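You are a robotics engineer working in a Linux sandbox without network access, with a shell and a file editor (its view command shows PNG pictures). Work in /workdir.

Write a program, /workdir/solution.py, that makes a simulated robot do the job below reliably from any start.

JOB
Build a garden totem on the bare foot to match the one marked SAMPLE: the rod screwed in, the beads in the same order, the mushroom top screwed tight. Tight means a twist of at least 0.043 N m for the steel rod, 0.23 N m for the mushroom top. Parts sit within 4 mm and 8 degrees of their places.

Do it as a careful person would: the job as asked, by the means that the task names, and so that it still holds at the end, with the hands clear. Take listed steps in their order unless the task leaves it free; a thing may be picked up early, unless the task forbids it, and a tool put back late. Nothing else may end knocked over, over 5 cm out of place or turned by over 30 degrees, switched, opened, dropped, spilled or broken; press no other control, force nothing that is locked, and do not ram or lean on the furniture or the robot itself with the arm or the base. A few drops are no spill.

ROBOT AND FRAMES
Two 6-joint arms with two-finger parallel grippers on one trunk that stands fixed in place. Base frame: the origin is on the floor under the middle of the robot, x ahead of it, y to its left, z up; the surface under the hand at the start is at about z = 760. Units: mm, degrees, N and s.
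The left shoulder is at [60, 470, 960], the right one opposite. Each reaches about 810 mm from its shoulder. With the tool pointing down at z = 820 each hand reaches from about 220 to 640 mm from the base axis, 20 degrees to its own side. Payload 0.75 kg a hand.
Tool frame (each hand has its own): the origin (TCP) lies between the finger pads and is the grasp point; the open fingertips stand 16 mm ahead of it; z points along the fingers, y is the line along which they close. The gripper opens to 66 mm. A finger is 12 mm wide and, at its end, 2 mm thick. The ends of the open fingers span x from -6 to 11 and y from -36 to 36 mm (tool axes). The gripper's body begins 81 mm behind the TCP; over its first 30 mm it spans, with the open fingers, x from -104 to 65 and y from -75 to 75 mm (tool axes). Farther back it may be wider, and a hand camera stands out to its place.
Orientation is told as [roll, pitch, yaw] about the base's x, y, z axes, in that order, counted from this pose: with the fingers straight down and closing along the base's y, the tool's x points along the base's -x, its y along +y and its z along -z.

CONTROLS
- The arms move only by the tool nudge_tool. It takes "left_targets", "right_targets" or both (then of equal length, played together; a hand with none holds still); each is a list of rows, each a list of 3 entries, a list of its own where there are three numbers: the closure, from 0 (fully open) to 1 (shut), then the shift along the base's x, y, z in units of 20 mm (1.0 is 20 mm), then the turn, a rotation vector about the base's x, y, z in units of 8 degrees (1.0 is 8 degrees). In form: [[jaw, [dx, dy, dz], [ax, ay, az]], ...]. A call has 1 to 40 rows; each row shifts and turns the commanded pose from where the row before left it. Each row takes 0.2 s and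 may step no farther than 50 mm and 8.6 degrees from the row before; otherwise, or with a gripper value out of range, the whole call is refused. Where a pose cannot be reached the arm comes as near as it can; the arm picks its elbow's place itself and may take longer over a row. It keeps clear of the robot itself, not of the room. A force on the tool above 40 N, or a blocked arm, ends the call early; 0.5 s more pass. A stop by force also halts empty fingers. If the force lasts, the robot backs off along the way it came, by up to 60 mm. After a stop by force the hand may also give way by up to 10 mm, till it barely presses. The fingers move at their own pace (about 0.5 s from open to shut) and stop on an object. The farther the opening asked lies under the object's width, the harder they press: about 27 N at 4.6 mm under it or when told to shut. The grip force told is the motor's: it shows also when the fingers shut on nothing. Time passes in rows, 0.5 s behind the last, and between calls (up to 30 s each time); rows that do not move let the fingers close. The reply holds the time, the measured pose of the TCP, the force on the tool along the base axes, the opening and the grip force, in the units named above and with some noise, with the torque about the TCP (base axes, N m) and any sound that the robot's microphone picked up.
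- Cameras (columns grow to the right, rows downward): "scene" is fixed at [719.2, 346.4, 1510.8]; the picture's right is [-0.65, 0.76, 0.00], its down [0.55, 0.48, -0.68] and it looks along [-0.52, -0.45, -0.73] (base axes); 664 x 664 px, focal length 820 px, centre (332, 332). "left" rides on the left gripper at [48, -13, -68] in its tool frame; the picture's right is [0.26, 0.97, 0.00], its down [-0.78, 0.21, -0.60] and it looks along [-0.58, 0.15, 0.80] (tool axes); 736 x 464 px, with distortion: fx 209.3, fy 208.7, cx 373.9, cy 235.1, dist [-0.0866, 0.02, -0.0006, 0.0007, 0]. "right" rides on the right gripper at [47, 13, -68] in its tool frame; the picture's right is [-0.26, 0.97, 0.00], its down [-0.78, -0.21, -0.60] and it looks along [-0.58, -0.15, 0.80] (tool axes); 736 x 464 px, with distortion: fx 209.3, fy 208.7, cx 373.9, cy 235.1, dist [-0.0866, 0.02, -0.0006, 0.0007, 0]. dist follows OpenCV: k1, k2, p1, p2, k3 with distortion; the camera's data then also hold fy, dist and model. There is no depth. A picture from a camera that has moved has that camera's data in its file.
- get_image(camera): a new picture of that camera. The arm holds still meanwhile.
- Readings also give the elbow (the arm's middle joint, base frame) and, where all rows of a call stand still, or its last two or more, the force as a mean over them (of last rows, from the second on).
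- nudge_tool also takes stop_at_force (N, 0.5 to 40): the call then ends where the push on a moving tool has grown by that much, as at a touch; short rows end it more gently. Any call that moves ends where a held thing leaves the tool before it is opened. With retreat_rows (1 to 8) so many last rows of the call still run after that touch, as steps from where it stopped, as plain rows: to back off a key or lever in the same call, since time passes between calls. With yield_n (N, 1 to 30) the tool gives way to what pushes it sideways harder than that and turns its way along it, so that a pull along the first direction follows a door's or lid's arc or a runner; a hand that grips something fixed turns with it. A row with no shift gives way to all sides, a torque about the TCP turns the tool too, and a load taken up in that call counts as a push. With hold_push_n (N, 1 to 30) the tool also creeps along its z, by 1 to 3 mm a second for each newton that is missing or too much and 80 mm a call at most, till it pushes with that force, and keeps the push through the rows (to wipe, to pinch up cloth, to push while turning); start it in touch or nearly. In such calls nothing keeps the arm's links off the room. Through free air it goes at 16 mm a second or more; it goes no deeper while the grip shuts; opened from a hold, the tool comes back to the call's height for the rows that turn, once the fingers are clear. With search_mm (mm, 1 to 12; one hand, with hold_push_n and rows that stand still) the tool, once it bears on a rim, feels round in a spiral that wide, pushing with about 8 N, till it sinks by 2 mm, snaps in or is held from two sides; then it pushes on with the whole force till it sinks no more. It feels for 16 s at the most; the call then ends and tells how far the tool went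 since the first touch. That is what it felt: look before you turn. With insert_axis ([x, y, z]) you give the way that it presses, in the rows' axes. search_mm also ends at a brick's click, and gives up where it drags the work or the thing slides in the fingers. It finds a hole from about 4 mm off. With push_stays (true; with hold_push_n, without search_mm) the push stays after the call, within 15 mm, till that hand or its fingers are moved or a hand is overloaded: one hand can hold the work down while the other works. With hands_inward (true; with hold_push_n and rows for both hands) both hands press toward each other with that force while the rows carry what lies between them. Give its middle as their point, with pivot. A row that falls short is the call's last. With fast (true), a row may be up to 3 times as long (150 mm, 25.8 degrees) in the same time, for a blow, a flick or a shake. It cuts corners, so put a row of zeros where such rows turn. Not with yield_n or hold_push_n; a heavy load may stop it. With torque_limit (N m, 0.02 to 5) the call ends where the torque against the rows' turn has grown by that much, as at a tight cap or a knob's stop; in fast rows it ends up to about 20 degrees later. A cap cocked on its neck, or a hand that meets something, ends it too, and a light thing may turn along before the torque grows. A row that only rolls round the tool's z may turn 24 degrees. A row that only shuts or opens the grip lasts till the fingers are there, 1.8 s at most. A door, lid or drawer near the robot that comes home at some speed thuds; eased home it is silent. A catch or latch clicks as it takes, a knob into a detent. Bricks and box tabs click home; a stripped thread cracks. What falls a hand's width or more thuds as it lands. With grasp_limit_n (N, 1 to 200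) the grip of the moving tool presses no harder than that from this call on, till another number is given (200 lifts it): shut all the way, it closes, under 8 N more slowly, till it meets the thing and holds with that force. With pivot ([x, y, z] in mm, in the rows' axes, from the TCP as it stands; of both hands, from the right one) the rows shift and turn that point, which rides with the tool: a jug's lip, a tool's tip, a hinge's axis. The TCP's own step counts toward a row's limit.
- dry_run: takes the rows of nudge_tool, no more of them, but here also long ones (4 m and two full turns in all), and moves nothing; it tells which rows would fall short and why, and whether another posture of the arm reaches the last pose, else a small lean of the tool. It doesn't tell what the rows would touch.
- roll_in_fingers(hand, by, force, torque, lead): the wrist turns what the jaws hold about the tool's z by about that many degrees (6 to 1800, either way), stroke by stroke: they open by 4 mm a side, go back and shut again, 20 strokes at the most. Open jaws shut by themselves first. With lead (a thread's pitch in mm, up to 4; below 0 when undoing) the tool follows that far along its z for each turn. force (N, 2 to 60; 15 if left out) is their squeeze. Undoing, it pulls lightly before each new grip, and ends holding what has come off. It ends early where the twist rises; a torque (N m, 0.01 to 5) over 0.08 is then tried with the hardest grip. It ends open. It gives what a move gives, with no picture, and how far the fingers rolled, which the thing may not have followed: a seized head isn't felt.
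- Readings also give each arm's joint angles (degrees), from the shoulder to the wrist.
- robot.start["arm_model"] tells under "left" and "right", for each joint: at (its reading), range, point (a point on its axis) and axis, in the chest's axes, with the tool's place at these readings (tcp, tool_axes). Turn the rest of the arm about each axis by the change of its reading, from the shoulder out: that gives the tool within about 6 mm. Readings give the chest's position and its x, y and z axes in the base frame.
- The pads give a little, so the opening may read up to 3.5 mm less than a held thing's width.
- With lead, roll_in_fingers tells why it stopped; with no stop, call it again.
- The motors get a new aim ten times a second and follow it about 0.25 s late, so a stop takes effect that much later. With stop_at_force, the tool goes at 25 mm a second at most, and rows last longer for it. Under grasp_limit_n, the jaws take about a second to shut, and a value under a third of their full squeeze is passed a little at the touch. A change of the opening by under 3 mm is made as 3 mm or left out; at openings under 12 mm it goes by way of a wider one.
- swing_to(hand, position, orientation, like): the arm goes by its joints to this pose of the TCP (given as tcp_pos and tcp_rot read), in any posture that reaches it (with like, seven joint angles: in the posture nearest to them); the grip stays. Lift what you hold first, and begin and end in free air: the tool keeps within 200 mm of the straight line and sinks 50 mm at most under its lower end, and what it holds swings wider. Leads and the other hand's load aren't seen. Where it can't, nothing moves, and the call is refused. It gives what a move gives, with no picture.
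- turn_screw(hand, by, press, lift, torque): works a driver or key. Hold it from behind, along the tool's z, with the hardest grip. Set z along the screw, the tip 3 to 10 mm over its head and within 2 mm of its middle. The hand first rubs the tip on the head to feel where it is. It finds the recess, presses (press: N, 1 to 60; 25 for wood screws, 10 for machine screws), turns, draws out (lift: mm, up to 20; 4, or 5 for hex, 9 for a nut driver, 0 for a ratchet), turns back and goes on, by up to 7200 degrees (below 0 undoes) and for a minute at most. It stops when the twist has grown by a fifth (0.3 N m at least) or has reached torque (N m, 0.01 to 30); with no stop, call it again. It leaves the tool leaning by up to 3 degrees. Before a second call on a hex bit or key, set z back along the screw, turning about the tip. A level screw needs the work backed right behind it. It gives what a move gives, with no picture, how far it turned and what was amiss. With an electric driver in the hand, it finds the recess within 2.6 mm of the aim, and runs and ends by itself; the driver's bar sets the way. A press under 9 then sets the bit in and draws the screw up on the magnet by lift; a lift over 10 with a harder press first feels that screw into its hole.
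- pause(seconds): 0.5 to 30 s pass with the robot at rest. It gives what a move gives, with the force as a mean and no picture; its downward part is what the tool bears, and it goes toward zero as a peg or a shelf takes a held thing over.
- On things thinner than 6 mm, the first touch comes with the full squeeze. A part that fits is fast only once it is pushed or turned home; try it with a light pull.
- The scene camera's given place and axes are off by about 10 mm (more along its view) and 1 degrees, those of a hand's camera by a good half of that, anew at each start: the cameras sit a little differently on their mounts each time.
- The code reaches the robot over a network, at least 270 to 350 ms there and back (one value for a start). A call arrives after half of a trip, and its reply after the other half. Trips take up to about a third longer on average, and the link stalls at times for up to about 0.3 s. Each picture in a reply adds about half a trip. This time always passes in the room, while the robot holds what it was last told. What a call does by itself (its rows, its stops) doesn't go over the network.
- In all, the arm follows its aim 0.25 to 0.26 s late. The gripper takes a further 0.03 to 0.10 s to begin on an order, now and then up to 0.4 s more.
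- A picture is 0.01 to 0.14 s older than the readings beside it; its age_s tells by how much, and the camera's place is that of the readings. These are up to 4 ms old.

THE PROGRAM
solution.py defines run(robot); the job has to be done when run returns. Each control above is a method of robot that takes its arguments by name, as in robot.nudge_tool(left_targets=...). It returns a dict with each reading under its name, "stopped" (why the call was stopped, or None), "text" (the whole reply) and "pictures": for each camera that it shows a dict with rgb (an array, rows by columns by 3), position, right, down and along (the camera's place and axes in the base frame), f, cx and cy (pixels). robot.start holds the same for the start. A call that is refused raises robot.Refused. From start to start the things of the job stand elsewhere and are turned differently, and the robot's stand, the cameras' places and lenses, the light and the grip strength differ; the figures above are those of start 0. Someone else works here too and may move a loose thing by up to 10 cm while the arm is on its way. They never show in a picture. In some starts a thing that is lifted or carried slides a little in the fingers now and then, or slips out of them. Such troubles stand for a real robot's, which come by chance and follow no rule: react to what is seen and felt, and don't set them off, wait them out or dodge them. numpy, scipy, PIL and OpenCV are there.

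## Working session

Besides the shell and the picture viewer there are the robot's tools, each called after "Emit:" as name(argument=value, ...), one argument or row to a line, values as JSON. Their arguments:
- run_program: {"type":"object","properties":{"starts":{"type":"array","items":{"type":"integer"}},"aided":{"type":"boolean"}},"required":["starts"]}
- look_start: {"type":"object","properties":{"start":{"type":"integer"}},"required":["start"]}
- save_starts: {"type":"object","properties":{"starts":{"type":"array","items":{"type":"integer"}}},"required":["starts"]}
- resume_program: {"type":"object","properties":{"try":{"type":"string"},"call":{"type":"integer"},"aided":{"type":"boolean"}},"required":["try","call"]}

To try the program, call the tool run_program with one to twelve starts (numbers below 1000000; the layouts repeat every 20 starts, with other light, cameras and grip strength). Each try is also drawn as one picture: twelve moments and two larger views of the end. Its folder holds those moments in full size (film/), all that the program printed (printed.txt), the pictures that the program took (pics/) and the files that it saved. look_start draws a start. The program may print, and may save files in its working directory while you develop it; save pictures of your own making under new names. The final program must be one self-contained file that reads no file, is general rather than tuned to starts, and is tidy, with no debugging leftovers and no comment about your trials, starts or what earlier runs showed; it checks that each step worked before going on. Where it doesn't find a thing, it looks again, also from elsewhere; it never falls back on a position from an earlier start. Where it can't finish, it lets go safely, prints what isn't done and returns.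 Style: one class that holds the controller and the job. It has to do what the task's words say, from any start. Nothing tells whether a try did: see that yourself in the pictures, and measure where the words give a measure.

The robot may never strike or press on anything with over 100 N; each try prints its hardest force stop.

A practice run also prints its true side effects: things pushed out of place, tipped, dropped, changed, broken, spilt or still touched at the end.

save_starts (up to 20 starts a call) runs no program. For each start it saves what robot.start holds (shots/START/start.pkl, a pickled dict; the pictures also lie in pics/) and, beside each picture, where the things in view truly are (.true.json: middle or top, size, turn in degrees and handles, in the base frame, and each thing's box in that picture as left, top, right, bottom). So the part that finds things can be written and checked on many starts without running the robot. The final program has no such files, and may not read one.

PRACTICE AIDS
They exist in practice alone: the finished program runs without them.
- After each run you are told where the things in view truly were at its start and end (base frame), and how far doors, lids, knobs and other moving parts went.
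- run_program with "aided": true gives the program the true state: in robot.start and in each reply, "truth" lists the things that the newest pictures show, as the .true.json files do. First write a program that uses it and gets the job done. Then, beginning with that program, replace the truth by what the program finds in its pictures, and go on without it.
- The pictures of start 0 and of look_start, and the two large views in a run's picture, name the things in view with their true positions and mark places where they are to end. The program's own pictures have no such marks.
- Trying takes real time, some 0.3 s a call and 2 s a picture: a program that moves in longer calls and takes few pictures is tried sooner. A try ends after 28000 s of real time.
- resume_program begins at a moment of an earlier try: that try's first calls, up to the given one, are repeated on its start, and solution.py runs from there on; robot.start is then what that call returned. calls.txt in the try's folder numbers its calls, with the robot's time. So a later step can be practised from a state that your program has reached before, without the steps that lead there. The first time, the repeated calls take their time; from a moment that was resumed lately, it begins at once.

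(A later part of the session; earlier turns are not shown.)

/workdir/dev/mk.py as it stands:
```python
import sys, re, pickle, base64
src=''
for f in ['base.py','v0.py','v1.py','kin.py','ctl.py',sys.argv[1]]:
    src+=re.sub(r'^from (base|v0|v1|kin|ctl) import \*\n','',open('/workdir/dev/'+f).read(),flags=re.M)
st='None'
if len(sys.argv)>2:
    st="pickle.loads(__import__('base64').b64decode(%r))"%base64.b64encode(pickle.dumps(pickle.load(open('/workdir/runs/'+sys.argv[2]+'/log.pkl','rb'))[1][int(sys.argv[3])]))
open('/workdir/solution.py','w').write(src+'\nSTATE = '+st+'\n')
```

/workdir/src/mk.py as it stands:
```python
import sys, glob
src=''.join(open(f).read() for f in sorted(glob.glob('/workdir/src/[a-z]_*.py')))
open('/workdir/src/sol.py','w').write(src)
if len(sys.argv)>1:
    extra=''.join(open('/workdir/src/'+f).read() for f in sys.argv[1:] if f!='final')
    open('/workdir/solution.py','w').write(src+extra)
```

```bash
cd /workdir/src && cat c_parts.py d_room.py; cat sumup.sh; python3 mk.py dev.py
```

```text
# The loose parts

def describe_part(name, colour, bodies, patches, petals=0):
    """A part about its middle, z along its hole. Patches are its holes or its stem's end, as (radius, z)."""
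    corners = np.concatenate(bodies)
    corners = corners[ConvexHull(corners).vertices]
    radius, _, half = corners.max(0)
    return Record(name=name, colour=colour, petals=petals, patches=patches, painted=corners, corners=corners,
                  radius=radius, height=2 * half, solids=[solid(body) for body in bodies],
                  bulk=lathe([(radius, -half), (radius, half)], 12), grip_level=0.0, turning_level=0.0,
                  least_lean=-np.pi, entry=ROD_TIP, hover=20.0, capture=3.0, thread=0.0, steadiness=10.0)


def describe_bead(colour, profile, petals=0, petal_offset=0.0):
    """`profile` gives the upper half of the turned shape, or of each petal."""
    half = profile[-1][1]
    profile = profile + [(r, -z) for r, z in profile]
    bodies = [lathe(profile)]
    if petals:
        bodies = [lathe(profile, 16) + spot * petal_offset for spot in circle(petals)]
        bodies.append(lathe([(petal_offset, -half), (petal_offset, half)], 16))
    holes = [(BORE, half - COUNTERSINK), (BORE, COUNTERSINK - half)]
    bead = describe_part(colour + " bead", colour, bodies, holes, petals)
    bead.solids += [solid(lathe([(r, z), (r, z * 1.001)], 24), "hole", 3 * COUNTERSINK) for r, z in holes]
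    return bead


def describe_top(dome):
    top = describe_part("mushroom top", "red", [lathe(dome)], [(STEM, -dome[-1][1])])
    stem = lathe([top.patches[0], (STEM, dome[0][1])])
    top.corners = np.r_[top.corners, stem]
    top.solids.append(solid(stem, "label"))
    top.grip_level = top.turning_level = dome[1][1] - 1
    top.capture, top.thread, top.steadiness = 1.6, TOP_THREAD, 30.0
    return top


def describe_rod():
    end = ROD_LENGTH / 2
    rod = describe_part("steel rod", None, [lathe([(3.3, -end), (4, 0.7 - end), (4, end - 0.7), (3.3, end)], 16)], [])
    rod.grip_level, rod.turning_level, rod.least_lean = 48 - end, end - 22, 24 * DEG
    rod.entry, rod.hover, rod.capture, rod.thread = FOOT_HEIGHT, 90.0, 3.2, ROD_THREAD
    return rod


def arc(width, height, level=0.0, steps=6):
    """A quarter of an ellipse, as a profile."""
    return [(width * np.cos(a), level + height * np.sin(a)) for a in np.linspace(0, np.pi / 2, steps + 1)]


BORE, COUNTERSINK, STEM = 4.65, 1.3, 12.0
BEADS = [describe_bead("blue", [(24.8, 11), (21, 15)]),
         describe_bead("yellow", [(8.1, 5), (6.5, 6.8), (2.6, 7.5)], 8, 19.3),
         describe_bead("green", [(r, min(z, 18)) for r, z in arc(20.6, 20.8, steps=10)[:9]]),
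         describe_bead("pink", [(10.2, 5.6), (9, 7), (6, 7.5)], 6, 15.2),
         describe_bead("purple", [(17, 9), (12.6, 13)])]
TOP, ROD = describe_top([(24.9, -5.2)] + arc(24.9, 20.3, -0.8, 10)), describe_rod()
PARTS = {part.name: part for part in BEADS + [TOP, ROD]}

# For each colour: its range of hues, the least chroma and brightness, and a looser test that holds in shade too.
COLOURS = {"blue": ((160, 220), 0.15, -1.5, (-4.5, -10, 0)), "yellow": ((17, 42), 0.35, -1.5, (0, 0, 7)),
           "green": ((55, 130), 0.2, -1.5, (0, 0, 8)), "pink": ((-82, -39), 0.12, -0.4, (0, 0, -12)),
           "purple": ((-138, -85), 0.17, -1.5, (0, 0, -13)), "red": ((-37, -17), 0.45, -1.5, (0, 0, -9))}


def sort_colours(view):
    """Adds to the view, for each colour, where it surely shows and where it may."""
    tones = tone(cv2.GaussianBlur(view.rgb, (0, 0), 0.8) / view.white)
    flat = tones[..., 1:] * [0.5 ** 0.5, (2 / 3) ** 0.5]
    hue, chroma = heading(flat) / DEG, np.linalg.norm(flat, axis=-1)
    view.light = np.exp(tones[..., 0]).astype(np.float32)
    view.surely = {name: ((hue - low) % 360 < high - low) & (chroma > least) & (tones[..., 0] > darkest)
                   for name, ((low, high), least, darkest, _) in COLOURS.items()}
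    free = ~np.any(list(view.surely.values()), 0)
    view.maybe = {name: view.surely[name] | (free & (tones @ tests[3] > 1)) for name, tests in COLOURS.items()}


def grown(mask, pixels):
    return cv2.distanceTransform((~mask).astype(np.uint8), cv2.DIST_L2, 3) <= pixels


def blobs_of(view, colour, allowed, count=8):
    """For the largest patches of a colour, the rays round what surely and what maybe belongs to them."""
    def tidy(mask):
        return cv2.morphologyEx((mask & allowed).astype(np.uint8), cv2.MORPH_OPEN, np.ones((3, 3))) > 0

    def rays_round(mask):
        return rays(view, cv2.convexHull(cv2.findNonZero(mask.astype(np.uint8)))[:, 0].astype(float))

    surely, maybe = tidy(view.surely[colour]), tidy(view.maybe[colour])
    labels = cv2.connectedComponents(grown(surely, 3).astype(np.uint8))[1] * surely
    areas = np.bincount(labels[surely], minlength=1)
    return [(rays_round(labels == k), rays_round(maybe & grown(labels == k, 0.6 * areas[k] ** 0.5)))
            for k in np.argsort(-areas)[:count] if areas[k] > 50]


def middle_ray(ways):
    frame = tilt_to(unit(ways.mean(0)))
    return unit(frame @ ((ways @ frame).min(0) + (ways @ frame).max(0)))


def spread_of_axes(part, tilts):
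    """Axes for a part tilted by each of these angles every way, and turned two ways if it has petals."""
    spins = (0, np.pi / part.petals) if part.petals else (0,)
    return np.array([tilt_to(np.sin(tilt) * way + np.cos(tilt) * Z) @ about_z(spin) for tilt in tilts
                     for way in circle(1 + int(np.sin(tilt) * (11 if part.petals else 20))) for spin in spins])


def match_blob(view, part, blob, guesses):
    """Moves each guessed pose till the part's outline spans the blob, sharpens the best few and picks one."""
    frame, sides = tilt_to(middle_ray(blob[0])), circle(24)
    extents = np.stack([(ways @ frame / (ways @ frame[:, 2:]) @ sides.T).max(0) for ways in blob])
    normals = (sides - extents[0][:, None] * Z) @ frame.T
    pixel = np.linalg.norm(guesses.place - view.eye, axis=1)[:, None, None] / view.focal[0]
    state, firmness = np.zeros_like(guesses.spread), guesses.spread ** -2
    for blur in (8, 4, 2, 1.5, 1, 1):
        places, axes = guesses.place + state[:, :3], turn(state[:, 3:]) @ guesses.axes
        levers = part.painted @ axes.transpose(0, 2, 1)
        points = (levers + places[:, None] - view.eye) @ frame
        spans = sides @ (points / points[..., 2:]).transpose(0, 2, 1)
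        levers = np.take_along_axis(levers, spans.argmax(2)[..., None], 1)
        misses = (extents - spans.max(2)[:, None]) * view.focal[0]
        weights = 1 / (blur ** 2 + misses ** 2)
        jacobian = np.concatenate([np.broadcast_to(normals, levers.shape), np.cross(levers, normals)], -1) / pixel
        across = jacobian.transpose(0, 2, 1)
        pull = across @ (weights * misses).sum(1)[..., None] - (firmness * state)[..., None]
        state += np.linalg.solve(across * weights.sum(1)[:, None] @ jacobian + firmness[:, None] * np.eye(6), pull)[..., 0]
    costs = (guesses.rarity + np.log1p(misses ** 2).sum((1, 2)) / 2 + 2 * np.log1p(firmness * state ** 2 / 2).sum(1)
             - 15 * patch_merit(view, part, places, axes))
    guesses.state, fits = state, []
    while len(fits) < 5 and costs.min() < np.inf:
        k = costs.argmin()
        fits.append((fit_part(view, part, subset(guesses, k)), costs[k]))
        costs[(axes[..., 2] @ axes[k, :, 2] > np.cos(15 * DEG)) & (np.linalg.norm(places - places[k], axis=1) < 5)
              & (guesses.rarity >= guesses.rarity[k])] = np.inf
    return max(fits, key=lambda fit: fit[0].quality - 0.006 * fit[1])[0]


def patch_merit(view, part, places, axes):
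    """For each pose, how clearly a hole or the stem shows where it should."""
    light = view.light * view.maybe[part.colour] if part is TOP else view.light
    merit = np.zeros(len(places))
    for radius, z in part.patches:
        patch, ring = (pick_up_colours(light, project(view, places[:, None] + points @ axes.transpose(0, 2, 1)))
                       for points in (circle(8) * radius * 0.5 + Z * z, circle(12) * radius * 1.7 + Z * z))
        facing = np.sign(z) * (unit(view.eye - places - axes[..., 2] * z) * axes[..., 2]).sum(1)
        clarity = 1 - (patch.mean(1) + 0.1) / (np.median(ring, 1) + 0.1)
        merit += np.clip(facing * 4 - 0.6, 0, 1) * (np.clip(clarity * 2.5, 0, 1) - 0.3)
    return merit


def fit_part(view, part, guess):
    """Sharpens a matched pose by the part's edges; its quality is the share of them that shows."""
    def pose_for(x):
        return guess.place + x[:3], turn(x[3:]) @ guess.axes

    def pixels_for(x):
        return project(relative(view, *pose_for(x)), edges.points)

    paint = cv2.GaussianBlur(view.maybe[part.colour].astype(np.float32), (0, 0), 1.0)
    kinds = np.array([body.paint or "" for body in part.solids])
    state, gap = guess.state, np.clip(250 / np.linalg.norm(guess.place - view.eye), 1.5, 3)
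    for reach, blurs in ((5, (2.5, 1.5, 1)), (3, (1, 0.7, 0.7))):
        edges = outline(part.solids, relative(view, *pose_for(state)), gap)
        edges = subset(edges, (edges.behind < 0) | (kinds[edges.owner] != ""))
        if len(edges.points) < 10:
            return Record(place=guess.place, axes=guess.axes, quality=0.0)
        kind = kinds[edges.owner][:, None]
        sections, painted = cross_sections(view.rgb, edges, reach) / view.white, cross_sections(paint, edges, reach)
        darker = np.clip(slopes(sections.max(-1)) * 20, 0, 1)[:, 2:-2]
        trust = np.select([kind == "", kind == "hole"], [painted[:, :-8] * (1 - painted[:, 8:]), darker],
                          1 - painted[:, :-8])
        steps = best_steps(np.linalg.norm(slopes(sections), axis=-1), 0.08, trust)
        state, _, weights = fit_edges(edges, steps, pixels_for, state, np.diag(guess.spread ** 2), blurs)
    place, axes = pose_for(state)
    return Record(place=place, axes=axes, quality=weights.mean())


def resting_guesses(view, part, way, known):
    """Ways in which the part may lie on the board or the table, with its middle on this ray."""
    axes = spread_of_axes(part, np.arange(0, 181 if part is TOP else 91, 18) * DEG)
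    heights = -(part.corners @ axes[:, 2].T).min(0)
    axes, levels = np.r_[axes, axes], np.repeat([0, -BOARD_THICKNESS], len(axes))
    places = view.eye + way * ((levels + np.tile(heights, 2) - view.eye[2]) / way[2])[:, None]
    upright, at_edge = axes[:, 2, 2] > 0.999, over_board(places, part.radius) & ~over_board(places, -5)
    spread = np.where(upright[:, None], [30, 30, 0.7, 0.01, 0.01, 0.5], [30, 30, 3, 0.15, 0.15, 0.5])
    rarity = ~upright * (part.steadiness - 5 * at_edge + 30 * (part is TOP) * (axes[:, 2, 2] > 0.7))
    if known and part is TOP:
        rarity -= 15 * (axes[..., 2] @ known.axes[:, 2] > 0.97) * (np.linalg.norm(places - known.place, axis=1) < 12)
    guesses = Record(place=places, axes=axes, spread=spread, rarity=rarity)
    return subset(guesses, np.where(levels == 0, over_board(places, 10), ~over_board(places, -10)))


def covered_by(view, corners):
    """The pixels that a convex body with these corners takes up."""
    mask = np.zeros(view.rgb.shape[:2], np.uint8)
    corners = corners[(corners - view.eye) @ view.axes[:, 2] > 10]
    if len(corners):
        cv2.fillConvexPoly(mask, cv2.convexHull(project(view, corners).clip(-2000, 2000).astype(np.int32)), 1)
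    return mask > 0


def find_resting(view, part, known):
    """The best fitting pose of a part that lies loose in view, or None."""
    found = []
    for blob in blobs_of(view, part.colour, ~covered_by(view, BOARD[SAMPLE_STACK].corners)):
        way = middle_ray(blob[0])
        distance = (10 - view.eye[2]) / min(way[2], -0.05)
        size = np.linalg.norm(blob[0] - way, axis=1).max() * distance / part.radius
        whole = in_picture(view, project(view, view.eye + 100 * blob[0])).all()
        if whole and 0.6 < size < 1.7 and over_board(view.eye + way * distance, 220):
            found.append(match_blob(view, part, blob, resting_guesses(view, part, way, known)))
    return max(found, key=lambda fit: fit.quality, default=None)


def find_near(view, part, expected, play):
    """The pose of a part that should be about where it is expected, give or take its play."""
    axes = spread_of_axes(part, np.arange(0, 55, 18) * DEG)
    kept = axes[:, 2, 2] > 0.999
    guesses = Record(place=np.tile(expected.place, (len(axes), 1)), axes=expected.axes @ axes,
                     spread=np.where(kept[:, None], np.r_[play, 0.04, 0.04, 0.3], np.r_[2.5 * play, 0.15, 0.15, 0.3]),
                     rarity=~kept * 1.5 * part.steadiness, state=np.zeros((len(axes), 6)))
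    best = fit_part(view, part, subset(guesses, 0))
    for blob in blobs_of(view, part.colour, grown(covered_by(view, posed(part.bulk, expected)), 25), 1):
        other = match_blob(view, part, blob, guesses)
        best = other if other.quality > best.quality + 0.05 else best
    return best


def colour_share(view, part, pose):
    """How much of a part's outline, were it in this pose, is filled with its colour."""
    inside = covered_by(view, posed(part.painted, pose))
    return (inside & view.maybe[part.colour]).sum() / max(inside.sum(), 200)


def read_order(view, foot):
    """The beads on the foot at this place, from the bottom up; None if the view doesn't show them all."""
    front = (circle(48)[np.arange(-4, 5)] * 0.9 + np.linspace(-0.3, 0.4, 8)[:, None, None] * Z).reshape(-1, 3)
    front = front @ about_z(-heading(view.eye - foot))
    paints = {colour: mask.astype(np.float32) for colour, mask in view.surely.items()}

    def shares(order):
        tops = FOOT_HEIGHT + np.cumsum([bead.height for bead in order])
        bands = [foot + Z * (top - bead.height / 2) + front * (FLAT * bead.radius + Z * bead.height)
                 for bead, top in zip(order, tops)]
        return [pick_up_colours(paints[bead.colour], project(view, band)).mean() for bead, band in zip(order, bands)]

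    order = max(itertools.permutations(BEADS), key=lambda order: sum(shares(order)))
    return list(order) if min(shares(order)) > 0.4 else None


def fit_rod(view, expected, pivot, spread, hiding=()):
    """Fits the shiny rod by its edges; it may have shifted, and turned about the pivot, by about `spread`."""
    def pose_for(x):
        turned = turn(x[..., 3:])
        return pivot + x[..., :3] + turned @ (expected.place - pivot), turned @ expected.axes

    def edges_for(x):
        place, axes = pose_for(x)
        solids = ROD.solids + [solid((corners - place) @ axes, edged=False) for corners in hiding]
        return outline(solids, relative(view, place, axes), 2.0)

    edges, chance = edges_for(np.zeros(6)), np.random.default_rng(0)
    if len(edges.points) < 20:
        return Record(place=expected.place, axes=expected.axes, quality=0.0)
    soft = cv2.GaussianBlur(view.rgb, (0, 0), 1.0) / view.white.astype(np.float32)
    weights = np.where(np.abs(edges.points[:, 2]) > ROD_LENGTH / 2 - 1, 2.0, 1.0)
    trials = chance.normal(size=(600, 6)) * spread
    for _ in range(5):
        places, axes = pose_for(trials)
        pixels = project(view, places[:, None] + edges.points @ axes.transpose(0, 2, 1))
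        inner, outer = (pick_up_colours(soft, pixels + step * edges.normals) for step in (-1.5, 1.5))
        merit = (np.clip(np.linalg.norm(outer - inner, axis=-1) / 0.2, 0, 1) @ weights / weights.sum()
                 - 0.005 * ((trials / spread) ** 2).sum(1))
        best = trials[np.argsort(-merit)[:20]]
        trials = np.r_[best, best[chance.integers(0, 10, 300)] + chance.normal(size=(300, 6)) * best.std(0) / 2]
    state, edges = best[0], edges_for(best[0])
    steps = best_steps(np.linalg.norm(slopes(cross_sections(view.rgb, edges, 3) / view.white), axis=-1), 0.12, 1)
    state, _, weights = fit_edges(edges, steps, lambda x: project(relative(view, *pose_for(x)), edges.points),
                                  state, np.diag(spread ** 2), (1, 0.7, 0.7))
    place, axes = pose_for(state)
    return Record(place=place, axes=axes, quality=weights.sum() / (len(weights) + 10))


# Room for the arm

MAP_CELL, MAP_HALF = 2.0, 500.0
EASE_OF_MARGIN = {22: 1.1, 14: 1.05, 8: 0.9, 4: 0.6, 2: 0.1, 0: -1.0, -2: -2.0}


def height_maps(bodies):
    """The height of the table and of what is on it, with everything widened by each of the margins."""
    heights = np.full((int(2 * MAP_HALF / MAP_CELL) + 1,) * 2, -BOARD_THICKNESS, np.float32)
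    fixed = [body.corners for body in BOARD if body.paint != "paper"]
    for corners in sorted(fixed + bodies, key=lambda corners: corners[:, 2].max()):
        cv2.fillConvexPoly(heights, cv2.convexHull(cells_of(corners)), float(corners[:, 2].max()))
    return {margin: cv2.morphologyEx(heights, cv2.MORPH_DILATE if margin > 0 else cv2.MORPH_ERODE, disc_of(abs(margin)))
            for margin in EASE_OF_MARGIN}


def disc_of(radius):
    return cv2.getStructuringElement(cv2.MORPH_ELLIPSE, (2 * int(radius / MAP_CELL) + 1,) * 2)


def cells_of(points):
    return np.round(np.clip(points[:, :2] + MAP_HALF, 0, 2 * MAP_HALF) / MAP_CELL).astype(np.int32)


def headroom(heights, points):
    """How far each point keeps above the map."""
    columns, rows = cells_of(points).T
    return points[:, 2] - heights[rows, columns]


def skin(sections, gap=9.0):
    """Points all over a body that is given by rectangular sections: z, the span in x and the span in y."""
    points = []
    for ends in zip(sections, sections[1:]):
        first, last = np.array([[[x0, y0, z], [x1, y1, z]] for z, x0, x1, y0, y1 in ends], float)
        size = np.maximum(first[1] - first[0], last[1] - last[0]) + np.abs(first[0] - last[0]) * Z
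        shares = box(*[np.linspace(0, 1, 2 + int(length / gap)) for length in size])
        shares = shares[((shares == 0) | (shares == 1)).any(1)]
        low, high = first[:, None] + shares[:, 2:] * (last - first)[:, None]
        points.append(low + shares * (high - low))
    return np.concatenate(points)


FINGER = skin([(16, -2, 10, 0, 2), (-45, -26, 28, 5, 27), (-75, -20, 20, 5, 27)], 7)
GRIPPER_BODY = np.r_[skin([(-74, -20, 20, -75, 75), (-100, -26, 24, -75, 75)]),  # the fingers' rail
                     skin([(-69, 35, 60, -24, 24), (-82, 22, 65, -24, 24), (-95, 22, 60, -24, 24)]),  # the camera
                     skin([(-87, -39, 33, -25, 25), (-100, -39, 33, -40, 40)]),  # the motor
                     skin([(-95, -104, -96, -25, 25), (-117, -114, -39, -25, 25)]),  # the housing beside it
                     skin([(-115, -39, 39, -39, 39), (-220, -39, 39, -39, 39)], 14)]  # the wrist


def gripper_points(opening):
    return np.r_[FINGER + Y * opening / 2, (FINGER + Y * opening / 2) * [1, -1, 1], GRIPPER_BODY]


def arm_points(arm, q, tool_points):
    """The given points on the tool, and points under the forearm, in the board's frame."""
    tool = true_pose(arm.hand, arm.model, q)
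    forearm = about_z(q[0] - arm.model[9]) @ about_y(q[1] + q[2])
    underside = box((35,), (-35, -12, 12, 35), np.arange(0, -FOREARM, -20))
    return np.r_[posed(tool_points, tool), tool.place - HAND * tool.axes[:, 2] + underside @ forearm.T]


def ease_of(arm, maps, tool_points, places, axes):
    """How well the arm can pass these places with these tool axes: from 1 down, or None if it can't."""
    qs = [joints_for(arm, place, axes) for place in places]
    if not all(in_range(q) for q in qs):
        return None
    points = np.concatenate([arm_points(arm, q, tool_points) for q in qs])
    limits = np.minimum(qs - JOINT_MIN, JOINT_MAX - qs).min() / (12 * DEG)
    strain, crowding = 0.3 * max(1 - limits, 0) + np.abs(qs)[:, [3, 5]].max(0) @ [0.2, 0.1], 10
    for margin, ease in EASE_OF_MARGIN.items():
        close = headroom(maps[margin], points) < 1.5
        if not close.any():
            return ease - strain - 0.2 * crowding / (crowding + 10)
        points, crowding = points[close], close.sum()
    return None


def line_between(arm, start, place, axes, step=25.0, swing=8 * DEG):
    """Joint angles along the straight way from a pose to another."""
    vector = turn_vector(axes @ start.axes.T)
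    count = int(np.ceil(max(np.linalg.norm(place - start.place) / step, np.linalg.norm(vector) / swing, 1)))
    poses = [(start.place + share * (place - start.place), turn(share * vector) @ start.axes)
             for share in np.arange(1, count + 1) / count]
    return [joints_for(arm, within_reach(arm, *pose), pose[1]) for pose in poses]


def route_between(arm, maps, tool_points, start, place, axes):
    """Joint angles straight up, across at the lowest safe height, and straight down."""
    goal = Record(place=place, axes=axes)
    for height in np.arange(40, 400, 20):
        up, down = (line_between(arm, end, end.place + Z * max(height - end.place[2], 0), end.axes)
                    for end in (start, goal))
        count = 2 + int((np.abs(down[-1] - up[-1]) / np.array([3.5, 3.5, 4, 6, 6, 7]) / DEG).max())
        across = np.linspace(up[-1], down[-1], count)
        if all(in_range(q, 4 * DEG) and headroom(maps[22], arm_points(arm, q, tool_points)).min() > 15 for q in across):
            return up + list(across[1:]) + down[-2::-1] + [joints_for(arm, place, axes)]
    raise RuntimeError("no free way for the " + arm.hand + " arm")


def axis_near(part, pose, way):
    """The part's axis; for a part that is alike at both ends, the end that points more this way."""
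    axis = pose.axes[:, 2]
    return -axis if part is not TOP and axis @ way < 0 else axis


def upright_grip(part, held):
    """The tool's lean that holds a part upright, and the tool's axes that do so at azimuth zero."""
    up = axis_near(part, held, -Z - 0.1 * X)
    lean = np.arctan2(-up[0], -up[2])
    return lean, tilt_to(leaning(0, lean) @ up).T @ leaning(0, lean)


def lower_end(part, held):
    return held.place - axis_near(part, held, -Z - 0.1 * X) * part.height / 2


def opening_for(part):
    return min(2 * part.radius + 20, FULL_OPENING)


def grasp_with(part, pose, axes, maps):
    """Where these tool axes take a part, with the fingertips just clear of the ground; None if they can't."""
    way = unit(Z - axes[:, 1] * axes[2, 1])
    place = pose.place + axis_near(part, pose, Z) * part.grip_level - axes @ GRIP_POINT
    tips = box((-1, 4, 9), np.linspace(2 * part.radius - 3, opening_for(part) + 4, 6) / 2, (16,))
    lack = 2.5 - headroom(maps[2], place + np.r_[tips, tips * [1, -1, 1]] @ axes.T).min()
    place = place + way * max(lack, 0) / way[2]
    return Record(place=place, axes=axes, way=way, pose=pose, lack=max(lack, 0)) if lack < 8 else None


def pinched(pose, tool):
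    """How a part in this pose sits in the tool once the fingers have shut and squared it."""
    axes = tool.axes.T @ pose.axes
    return Record(place=(pose.place - tool.place) @ tool.axes * [1, 0, 1],
                  axes=turn(np.cross(axes[:, 2], axes[:, 2] * [1, 0, 1])) @ axes)


def swung(held, angle):
    """The hold, turned between the pads by this angle."""
    return Record(place=GRIP_POINT + about_y(angle) @ (held.place - GRIP_POINT), axes=about_y(angle) @ held.axes)


def likely_holds(part, held):
    """The hold as it is thought to be, then ways in which it may be a little off."""
    if part is ROD:
        step = part.capture / np.linalg.norm(lower_end(part, held) - GRIP_POINT)
        return [swung(held, k * step) for k in (0, 0, 1, -1, 2, -2, 3, -3)]
    return [Record(place=held.place + way * part.capture, axes=held.axes) for way in (0, 0, X, -X, Y, -Y)]


def release_height(part, held, axes, seat):
    """How low a bead's middle can be led down the rod before the fingers or the palm meet something."""
    fingers = np.concatenate(finger_corners(2 * part.radius))
    lowest = min(((fingers - held.place) @ axes[2]).min(), -part.height / 2)
    return max(seat - part.height / 2 - lowest + 1.5, ROD_TIP + (74 + held.place[2]) / axes[2, 2])


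#!/bin/bash
# usage: sumup.sh 024
for d in /workdir/runs/$1_start*; do echo "== $(basename $d) calls $(tail -1 $d/log.txt | cut -c1-10)"; grep -h "PRINT\|hold changed\|set_down\|Error\|# \[" $d/log.txt | grep -v "torque grew" | cut -c1-${2:-150} | head -${3:-8}; done
```

Emit:
run_program(
  starts=[8,17,19,46,50,52,58,43,41,40],
  aided=true,
)

```text
start 8: the program ran to its end; ended at 709 s after 394 calls; force stops 0; side effects: none; picture: runs/025_start8/film.png
truly, at the start (base frame, mm): blue bead middle [314.0, 73.0, 785.0], turned -24.0 degrees; yellow bead middle [424.0, 65.0, 778.0], turned 66.0 degrees; green bead middle [296.0, -96.0, 788.0], turned 5.0 degrees; pink bead middle [408.0, 145.0, 778.0], turned 88.0 degrees; purple bead middle [486.0, 134.0, 783.0], turned 172.0 degrees; steel rod middle [415.0, -135.0, 842.0], turned -90.0 degrees; mushroom top middle [293.0, -7.0, 790.0], turned -123.0 degrees; bare totem foot middle [425.0, -50.0, 785.0], turned -90.0 degrees; sample totem middle [457.0, -235.0, 866.0], turned -90.0 degrees; totem board middle [395.0, -50.0, 780.0], turned -90.0 degrees; phone middle [659.0, 183.0, 765.0], turned -126.0 degrees; painted plate middle [699.0, -118.0, 771.0], turned -90.0 degrees
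truly, at the end (base frame, mm): blue bead middle [424.0, -49.0, 815.0], turned -44.0 degrees; yellow bead middle [425.0, -49.0, 838.0], turned 63.0 degrees; green bead middle [424.0, -50.0, 863.0], turned 2.0 degrees; pink bead middle [425.0, -49.0, 889.0], turned 111.0 degrees; purple bead middle [424.0, -50.0, 909.0], turned 158.0 degrees; mushroom top middle [425.0, -50.0, 942.0], turned 154.0 degrees; sample totem middle [457.0, -235.0, 866.0], turned -90.0 degrees
truly, parts that move: phone side button slides from 0 (shut) to 1 (open) mm: -0 at the start, -0 to -0 on the way, -0 at the end

start 17: the program ran to its end; ended at 883 s after 444 calls; force stops 0; side effects: none; picture: runs/025_start17/film.png
truly, at the start (base frame, mm): blue bead middle [380.0, -9.0, 785.0], turned -142.0 degrees; yellow bead middle [562.0, 151.0, 776.0], turned -70.0 degrees; green bead middle [370.0, -108.0, 788.0], turned -104.0 degrees; pink bead middle [340.0, 303.0, 773.0], turned 85.0 degrees; purple bead middle [366.0, 98.0, 783.0], turned 127.0 degrees; steel rod middle [465.0, -35.0, 842.0], turned -90.0 degrees; mushroom top middle [436.0, 251.0, 790.0], turned -152.0 degrees; sample totem middle [507.0, -135.0, 866.0], turned -90.0 degrees; bare totem foot middle [475.0, 50.0, 785.0], turned -90.0 degrees; totem board middle [445.0, 50.0, 780.0], turned -90.0 degrees
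truly, at the end (base frame, mm): blue bead middle [475.0, 51.0, 815.0], turned -159.0 degrees; yellow bead middle [475.0, 51.0, 838.0], turned -82.0 degrees; green bead middle [474.0, 51.0, 863.0], turned -86.0 degrees; pink bead middle [475.0, 51.0, 889.0], turned -28.0 degrees; purple bead middle [475.0, 51.0, 909.0], turned 135.0 degrees; mushroom top middle [474.0, 50.0, 942.0], turned 122.0 degrees

start 19: the program ran to its end; ended at 1298 s after 635 calls; force stops 0; side effects: none; picture: runs/025_start19/film.png
truly, at the start (base frame, mm): blue bead middle [614.0, -295.0, 782.0], turned -63.0 degrees; yellow bead middle [544.0, -25.0, 778.0], turned -71.0 degrees; green bead middle [528.0, -163.0, 788.0], turned -105.0 degrees; pink bead middle [333.0, 26.0, 768.0], turned -122.0 degrees; purple bead middle [443.0, -141.0, 773.0], turned -92.0 degrees; steel rod middle [672.0, -156.0, 842.0], turned -45.0 degrees; mushroom top middle [480.0, 77.0, 790.0], turned 172.0 degrees; totem board middle [598.0, -110.0, 780.0], turned -45.0 degrees; bare totem foot middle [619.0, -88.0, 785.0], turned -45.0 degrees; phone middle [619.0, 242.0, 765.0], turned -81.0 degrees; sample totem middle [772.0, -197.0, 866.0], turned -45.0 degrees
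truly, at the end (base frame, mm): blue bead middle [620.0, -88.0, 815.0], turned 52.0 degrees; yellow bead middle [618.0, -87.0, 838.0], turned -68.0 degrees; green bead middle [618.0, -87.0, 863.0], turned -177.0 degrees; pink bead middle [618.0, -87.0, 889.0], turned -78.0 degrees; purple bead middle [618.0, -87.0, 909.0], turned -131.0 degrees; steel rod middle [619.0, -88.0, 862.0], turned -41.0 degrees; mushroom top middle [619.0, -88.0, 942.0], turned 61.0 degrees

start 46: the program ran to its end; ended at 744 s after 422 calls; force stops 0; side effects: none; picture: runs/025_start46/film.png
truly, at the start (base frame, mm): blue bead middle [306.0, -317.0, 785.0], turned -117.0 degrees; yellow bead middle [308.0, 71.0, 768.0], turned 58.0 degrees; green bead middle [321.0, -419.0, 788.0], turned 47.0 degrees; pink bead middle [271.0, -199.0, 778.0], turned -116.0 degrees; purple bead middle [249.0, -8.0, 783.0], turned 154.0 degrees; steel rod middle [365.0, -285.0, 842.0], turned -90.0 degrees; mushroom top middle [378.0, -118.0, 790.0], turned 85.0 degrees; sample totem middle [407.0, -385.0, 866.0], turned -90.0 degrees; bare totem foot middle [375.0, -200.0, 785.0], turned -90.0 degrees; totem board middle [345.0, -200.0, 780.0], turned -90.0 degrees; phone middle [609.0, 33.0, 765.0], turned -126.0 degrees
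truly, at the end (base frame, mm): blue bead middle [375.0, -200.0, 815.0], turned -94.0 degrees; yellow bead middle [375.0, -199.0, 838.0], turned 35.0 degrees; green bead middle [375.0, -199.0, 863.0], turned 116.0 degrees; pink bead middle [376.0, -199.0, 889.0], turned -119.0 degrees; purple bead middle [376.0, -199.0, 909.0], turned 132.0 degrees; steel rod middle [375.0, -200.0, 862.0], turned -27.0 degrees; mushroom top middle [375.0, -200.0, 942.0], turned -20.0 degrees; sample totem middle [407.0, -385.0, 866.0], turned -90.0 degrees; bare totem foot middle [375.0, -200.0, 785.0], turned -89.0 degrees; totem board middle [345.0, -200.0, 780.0], turned -90.0 degrees
truly, parts that move: phone side button slides from 0 (shut) to 1 (open) mm: -0 at the start, -0 to -0 on the way, -0 at the end

start 50: the program ran to its end; ended at 764 s after 426 calls; force stops 0; side effects: none; picture: runs/025_start50/film.png
truly, at the start (base frame, mm): blue bead middle [306.0, -134.0, 785.0], turned 2.0 degrees; yellow bead middle [425.0, 201.0, 773.0], turned 107.0 degrees; green bead middle [470.0, -150.0, 788.0], turned -137.0 degrees; pink bead middle [267.0, 134.0, 773.0], turned 167.0 degrees; purple bead middle [416.0, 123.0, 783.0], turned -10.0 degrees; steel rod middle [415.0, -135.0, 842.0], turned -90.0 degrees; mushroom top middle [298.0, -27.0, 790.0], turned -89.0 degrees; bare totem foot middle [425.0, -50.0, 785.0], turned -90.0 degrees; totem board middle [395.0, -50.0, 780.0], turned -90.0 degrees; sample totem middle [457.0, -235.0, 866.0], turned -90.0 degrees; phone middle [659.0, 183.0, 765.0], turned -126.0 degrees
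truly, at the end (base frame, mm): blue bead middle [424.0, -51.0, 815.0], turned 19.0 degrees; yellow bead middle [424.0, -50.0, 838.0], turned -7.0 degrees; green bead middle [424.0, -49.0, 863.0], turned -55.0 degrees; pink bead middle [425.0, -49.0, 889.0], turned -38.0 degrees; purple bead middle [425.0, -49.0, 909.0], turned 11.0 degrees; mushroom top middle [425.0, -50.0, 942.0], turned -169.0 degrees; sample totem middle [457.0, -235.0, 866.0], turned -90.0 degrees
truly, parts that move: phone side button slides from 0 (shut) to 1 (open) mm: -0 at the start, -0 to -0 on the way, -0 at the end
79 Trouble: the steel rod doesn't go in

start 52: the program ran to its end; ended at 672 s after 384 calls; force stops 0; side effects: none; picture: runs/025_start52/film.png
truly, at the start (base frame, mm): blue bead middle [323.0, 215.0, 782.0], turned 130.0 degrees; yellow bead middle [344.0, 96.0, 778.0], turned 158.0 degrees; green bead middle [351.0, -105.0, 788.0], turned -94.0 degrees; pink bead middle [558.0, 347.0, 774.0], turned -3.0 degrees; purple bead middle [430.0, -81.0, 783.0], turned -153.0 degrees; steel rod middle [465.0, 15.0, 842.0], turned -90.0 degrees; mushroom top middle [518.0, 209.0, 790.0], turned 74.0 degrees; sample totem middle [507.0, -85.0, 866.0], turned -90.0 degrees; bare totem foot middle [475.0, 100.0, 785.0], turned -90.0 degrees; totem board middle [445.0, 100.0, 780.0], turned -90.0 degrees
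truly, at the end (base frame, mm): blue bead middle [476.0, 99.0, 815.0], turned -68.0 degrees; yellow bead middle [476.0, 100.0, 838.0], turned 173.0 degrees; green bead middle [475.0, 99.0, 863.0], turned -69.0 degrees; pink bead middle [474.0, 100.0, 889.0], turned -96.0 degrees; purple bead middle [475.0, 100.0, 909.0], turned -138.0 degrees; mushroom top middle [475.0, 100.0, 942.0], turned -10.0 degrees

start 58: the program ran to its end; ended at 832 s after 438 calls; force stops 0; side effects: none; picture: runs/025_start58/film.png
truly, at the start (base frame, mm): blue bead middle [295.0, -80.0, 785.0], turned 80.0 degrees; yellow bead middle [365.0, 55.0, 778.0], turned 179.0 degrees; green bead middle [474.0, -141.0, 788.0], turned 85.0 degrees; pink bead middle [349.0, 211.0, 768.0], turned -41.0 degrees; purple bead middle [264.0, 96.0, 773.0], turned 149.0 degrees; steel rod middle [415.0, -135.0, 842.0], turned -90.0 degrees; mushroom top middle [566.0, 131.0, 781.0], turned -69.0 degrees; sample totem middle [457.0, -235.0, 866.0], turned -90.0 degrees; bare totem foot middle [425.0, -50.0, 785.0], turned -90.0 degrees; totem board middle [395.0, -50.0, 780.0], turned -90.0 degrees; phone middle [659.0, 183.0, 765.0], turned -126.0 degrees
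truly, at the end (base frame, mm): blue bead middle [425.0, -50.0, 815.0], turned 70.0 degrees; yellow bead middle [425.0, -50.0, 838.0], turned 169.0 degrees; green bead middle [424.0, -50.0, 863.0], turned -179.0 degrees; pink bead middle [425.0, -50.0, 889.0], turned 178.0 degrees; purple bead middle [425.0, -50.0, 909.0], turned -77.0 degrees; mushroom top middle [425.0, -49.0, 942.0], turned -107.0 degrees; sample totem middle [457.0, -235.0, 866.0], turned -90.0 degrees
truly, parts that move: phone side button slides from 0 (shut) to 1 (open) mm: -0 at the start, -0 to -0 on the way, -0 at the end
198 Trouble: the yellow bead doesn't go in

start 43: the program ran to its end; ended at 785 s after 434 calls; force stops 0; side effects: none; picture: runs/025_start43/film.png
truly, at the start (base frame, mm): blue bead middle [265.0, -36.0, 780.0], turned 18.0 degrees; yellow bead middle [497.0, 324.0, 768.0], turned -156.0 degrees; green bead middle [460.0, -55.0, 788.0], turned 160.0 degrees; pink bead middle [349.0, 273.0, 778.0], turned -24.0 degrees; purple bead middle [380.0, 132.0, 783.0], turned -90.0 degrees; steel rod middle [415.0, -35.0, 842.0], turned -90.0 degrees; mushroom top middle [379.0, 194.0, 790.0], turned -93.0 degrees; sample totem middle [457.0, -135.0, 866.0], turned -90.0 degrees; bare totem foot middle [425.0, 50.0, 785.0], turned -90.0 degrees; totem board middle [395.0, 50.0, 780.0], turned -90.0 degrees; phone middle [659.0, 283.0, 765.0], turned -126.0 degrees; painted plate middle [699.0, -18.0, 771.0], turned -90.0 degrees
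truly, at the end (base frame, mm): blue bead middle [425.0, 49.0, 815.0], turned 75.0 degrees; yellow bead middle [425.0, 49.0, 838.0], turned 97.0 degrees; green bead middle [425.0, 49.0, 863.0], turned 151.0 degrees; pink bead middle [425.0, 49.0, 889.0], turned -36.0 degrees; purple bead middle [426.0, 49.0, 909.0], turned -46.0 degrees; mushroom top middle [426.0, 49.0, 941.0], turned 171.0 degrees

start 41: the program ran to its end; ended at 683 s after 384 calls; force stops 0; side effects: none; picture: runs/025_start41/film.png
truly, at the start (base frame, mm): blue bead middle [348.0, 12.0, 785.0], turned 70.0 degrees; yellow bead middle [464.0, 265.0, 778.0], turned 45.0 degrees; green bead middle [318.0, -141.0, 780.0], turned 175.0 degrees; pink bead middle [526.0, 380.0, 768.0], turned -165.0 degrees; purple bead middle [312.0, 212.0, 777.0], turned 86.0 degrees; steel rod middle [465.0, 15.0, 842.0], turned -90.0 degrees; mushroom top middle [383.0, 100.0, 790.0], turned -101.0 degrees; sample totem middle [507.0, -85.0, 866.0], turned -90.0 degrees; bare totem foot middle [475.0, 100.0, 785.0], turned -90.0 degrees; totem board middle [445.0, 100.0, 780.0], turned -90.0 degrees
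truly, at the end (base frame, mm): blue bead middle [476.0, 99.0, 815.0], turned 106.0 degrees; yellow bead middle [476.0, 99.0, 838.0], turned 31.0 degrees; green bead middle [476.0, 99.0, 863.0], turned -121.0 degrees; pink bead middle [476.0, 99.0, 889.0], turned 92.0 degrees; purple bead middle [475.0, 99.0, 909.0], turned 36.0 degrees; mushroom top middle [475.0, 100.0, 942.0], turned -180.0 degrees

start 40: the program ran to its end; ended at 798 s after 428 calls; force stops 0; side effects: none; picture: runs/025_start40/film.png
truly, at the start (base frame, mm): blue bead middle [305.0, -56.0, 785.0], turned 60.0 degrees; yellow bead middle [306.0, -153.0, 778.0], turned -118.0 degrees; green bead middle [484.0, -146.0, 788.0], turned -23.0 degrees; pink bead middle [304.0, 231.0, 768.0], turned 177.0 degrees; purple bead middle [450.0, 66.0, 783.0], turned -89.0 degrees; steel rod middle [415.0, -135.0, 842.0], turned -90.0 degrees; mushroom top middle [369.0, 152.0, 790.0], turned -52.0 degrees; sample totem middle [457.0, -235.0, 866.0], turned -90.0 degrees; bare totem foot middle [425.0, -50.0, 785.0], turned -90.0 degrees; totem board middle [395.0, -50.0, 780.0], turned -90.0 degrees
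truly, at the end (base frame, mm): blue bead middle [423.0, -49.0, 815.0], turned 48.0 degrees; yellow bead middle [423.0, -49.0, 838.0], turned -102.0 degrees; green bead middle [423.0, -49.0, 863.0], turned 87.0 degrees; pink bead middle [423.0, -49.0, 889.0], turned -128.0 degrees; purple bead middle [423.0, -49.0, 909.0], turned -99.0 degrees; mushroom top middle [424.0, -49.0, 942.0], turned -86.0 degrees; sample totem middle [457.0, -235.0, 866.0], turned -90.0 degrees
```

```bash
cd /workdir/src && ./sumup.sh 025 190 12; for d in ../runs/025_start*; do echo $d; grep -h "END" $d/log.txt | cut -c1-420; done
```

```text
== 025_start17 calls  444   883
== 025_start19 calls  635  1298
== 025_start40 calls  428   798
== 025_start41 calls  384   683
 220   406      hold changed pose([1.6 0.  6.8] z[-0.52, -0.0, -0.85]) -> pose([1.7 0.1 5.6] z[-0.52, 0.11, -0.85] q0.47) est [  3.4   1.7 200.2]
== 025_start43 calls  434   784
== 025_start46 calls  422   744
== 025_start50 calls  426   764
  32    56      hold changed pose([ -2.4  -0.  -10.5] z[-0.42, 0.0, -0.91]) -> pose([  3.9  -0.1 -11.3] z[-0.07, -0.02, -1.0] q0.27) est [ -4.4  -7.1 185.6]
  34    60      hold changed pose([  3.9  -0.1 -11.3] z[-0.07, -0.02, -1.0] q0.27) -> pose([-3.6 -1.4 -9.9] z[-0.52, -0.05, -0.85] q0.30) est [  7.1   5.6 191. ]
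  79   118      hold changed pose([ -3.8  -1.4 -10.1] z[-0.52, -0.05, -0.85]) -> pose([-9.4 -2.2 -6.7] z[-0.75, -0.12, -0.65] q0.26) est [  7.4   7.8 122.1]
  79   118 PRINT Trouble: the steel rod doesn't go in
 251   457      hold changed pose([ 2.8 -0.   6.2] z[-0.42, -0.0, -0.91]) -> pose([ 4.2 -2.1  4.5] z[-0.41, -0.0, -0.91] q0.38) est [ -0.4  -3.3 201.9]
 290   529      hold changed pose([ 3.9  0.  13.3] z[-0.43, -0.0, -0.91]) -> pose([ 4.   0.2 16.8] z[-0.5, -0.0, -0.86] q0.42) est [  1.9  -0.7 187.5]
== 025_start52 calls  384   672
== 025_start58 calls  438   832
 198   383      hold changed pose([ 7.2 -0.  11.5] z[-0.42, 0.0, -0.91]) -> pose([ 5.7 -0.  11.6] z[-0.53, -0.0, -0.85] q0.49) est [  1.5   2.  188.5]
 198   383 PRINT Trouble: the yellow bead doesn't go in
 329   610   set_down left -> None 
 358   662   set_down left -> None 
== 025_start8 calls  394   709
 388   694    # ['right hand out of reach, approached as far as the arm can: row 1 (row 1: the arm is stretched; short by 0.0 mm and 3.0 degrees)']
../runs/025_start17
 444   883 END ('blue bead', '[ 0.  1. 45.] t0 y-159') ('yellow bead', '[ 0.  1. 68.] t0 y-82') ('green bead', '[-1.  1. 93.] t0 y-86') ('pink bead', '[  0.   1. 119.] t0 y-28') ('purple bead', '[  0.   1. 139.] t0 y135') ('mushroom top', '[ -1.   0. 172.] t0 y122') ('steel rod', '[ 0.  0. 92.] t0 y-83')
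../runs/025_start19
 635  1298 END ('blue bead', '[ 1.1 -0.  45. ] t0 y52') ('yellow bead', '[ 0.4  2.1 68. ] t0 y-68') ('green bead', '[ 0.4  2.1 93. ] t0 y-177') ('pink bead', '[  0.4   2.1 119. ] t0 y-78') ('purple bead', '[  0.4   2.1 139. ] t0 y-131') ('mushroom top', '[  0.4   0.7 172. ] t0 y61') ('steel rod', '[ 0.4  0.7 92. ] t0 y-41')
../runs/025_start40
 428   798 END ('blue bead', '[-2.  1. 45.] t0 y48') ('yellow bead', '[-2.  1. 68.] t0 y-102') ('green bead', '[-2.  1. 93.] t0 y87') ('pink bead', '[ -2.   1. 119.] t0 y-128') ('purple bead', '[ -2.   1. 139.] t0 y-99') ('mushroom top', '[ -1.   1. 172.] t0 y-86') ('steel rod', '[-1.  1. 92.] t0 y-53')
../runs/025_start41
 384   683 END ('blue bead', '[ 1. -1. 45.] t0 y106') ('yellow bead', '[ 1. -1. 68.] t0 y31') ('green bead', '[ 1. -1. 93.] t0 y-121') ('pink bead', '[  1.  -1. 119.] t0 y92') ('purple bead', '[  0.  -1. 139.] t180 y36') ('mushroom top', '[  0.   0. 172.] t0 y-180') ('steel rod', '[ 0.  0. 92.] t0 y-83')
../runs/025_start43
 434   784 END ('blue bead', '[ 0. -1. 45.] t0 y75') ('yellow bead', '[ 0. -1. 68.] t0 y97') ('green bead', '[ 0. -1. 93.] t0 y151') ('pink bead', '[  0.  -1. 119.] t0 y-36') ('purple bead', '[  1.  -1. 139.] t0 y-46') ('mushroom top', '[  1.  -1. 171.] t0 y171') ('steel rod', '[ 1. -1. 92.] t0 y-111')
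../runs/025_start46
 422   744 END ('blue bead', '[ 0.  0. 45.] t0 y-94') ('yellow bead', '[ 0.  1. 68.] t0 y35') ('green bead', '[ 0.  1. 93.] t0 y116') ('pink bead', '[  1.   1. 119.] t0 y-119') ('purple bead', '[  1.   1. 139.] t0 y132') ('mushroom top', '[  0.   0. 172.] t0 y-20') ('steel rod', '[ 0.  0. 92.] t0 y-27')
../runs/025_start50
 426   764 END ('blue bead', '[-1. -1. 45.] t0 y19') ('yellow bead', '[-1.  0. 68.] t0 y-7') ('green bead', '[-1.  1. 93.] t0 y-55') ('pink bead', '[  0.   1. 119.] t0 y-38') ('purple bead', '[  0.   1. 139.] t0 y11') ('mushroom top', '[  0.   0. 172.] t0 y-169') ('steel rod', '[ 0.  0. 92.] t0 y-40')
../runs/025_start52
 384   672 END ('blue bead', '[ 1. -1. 45.] t0 y-68') ('yellow bead', '[ 1.  0. 68.] t0 y173') ('green bead', '[ 0. -1. 93.] t0 y-69') ('pink bead', '[ -1.   0. 119.] t0 y-96') ('purple bead', '[  0.   0. 139.] t0 y-138') ('mushroom top', '[  0.   0. 172.] t0 y-10') ('steel rod', '[ 0.  0. 92.] t0 y-87')
../runs/025_start58
 438   832 END ('blue bead', '[ 0.  0. 45.] t0 y70') ('yellow bead', '[ 0.  0. 68.] t0 y169') ('green bead', '[-1.  0. 93.] t0 y-179') ('pink bead', '[  0.   0. 119.] t0 y178') ('purple bead', '[  0.   0. 139.] t0 y-77') ('mushroom top', '[  0.   1. 172.] t0 y-107') ('steel rod', '[ 0.  1. 92.] t0 y-54')
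../runs/025_start8
 394   709 END ('blue bead', '[-1.  1. 45.] t0 y-44') ('yellow bead', '[ 0.  1. 68.] t0 y63') ('green bead', '[-1.  0. 93.] t0 y2') ('pink bead', '[  0.   1. 119.] t0 y111') ('purple bead', '[ -1.   0. 139.] t0 y158') ('mushroom top', '[  0.   0. 172.] t0 y154') ('steel rod', '[ 0.  0. 92.] t0 y-51')
```

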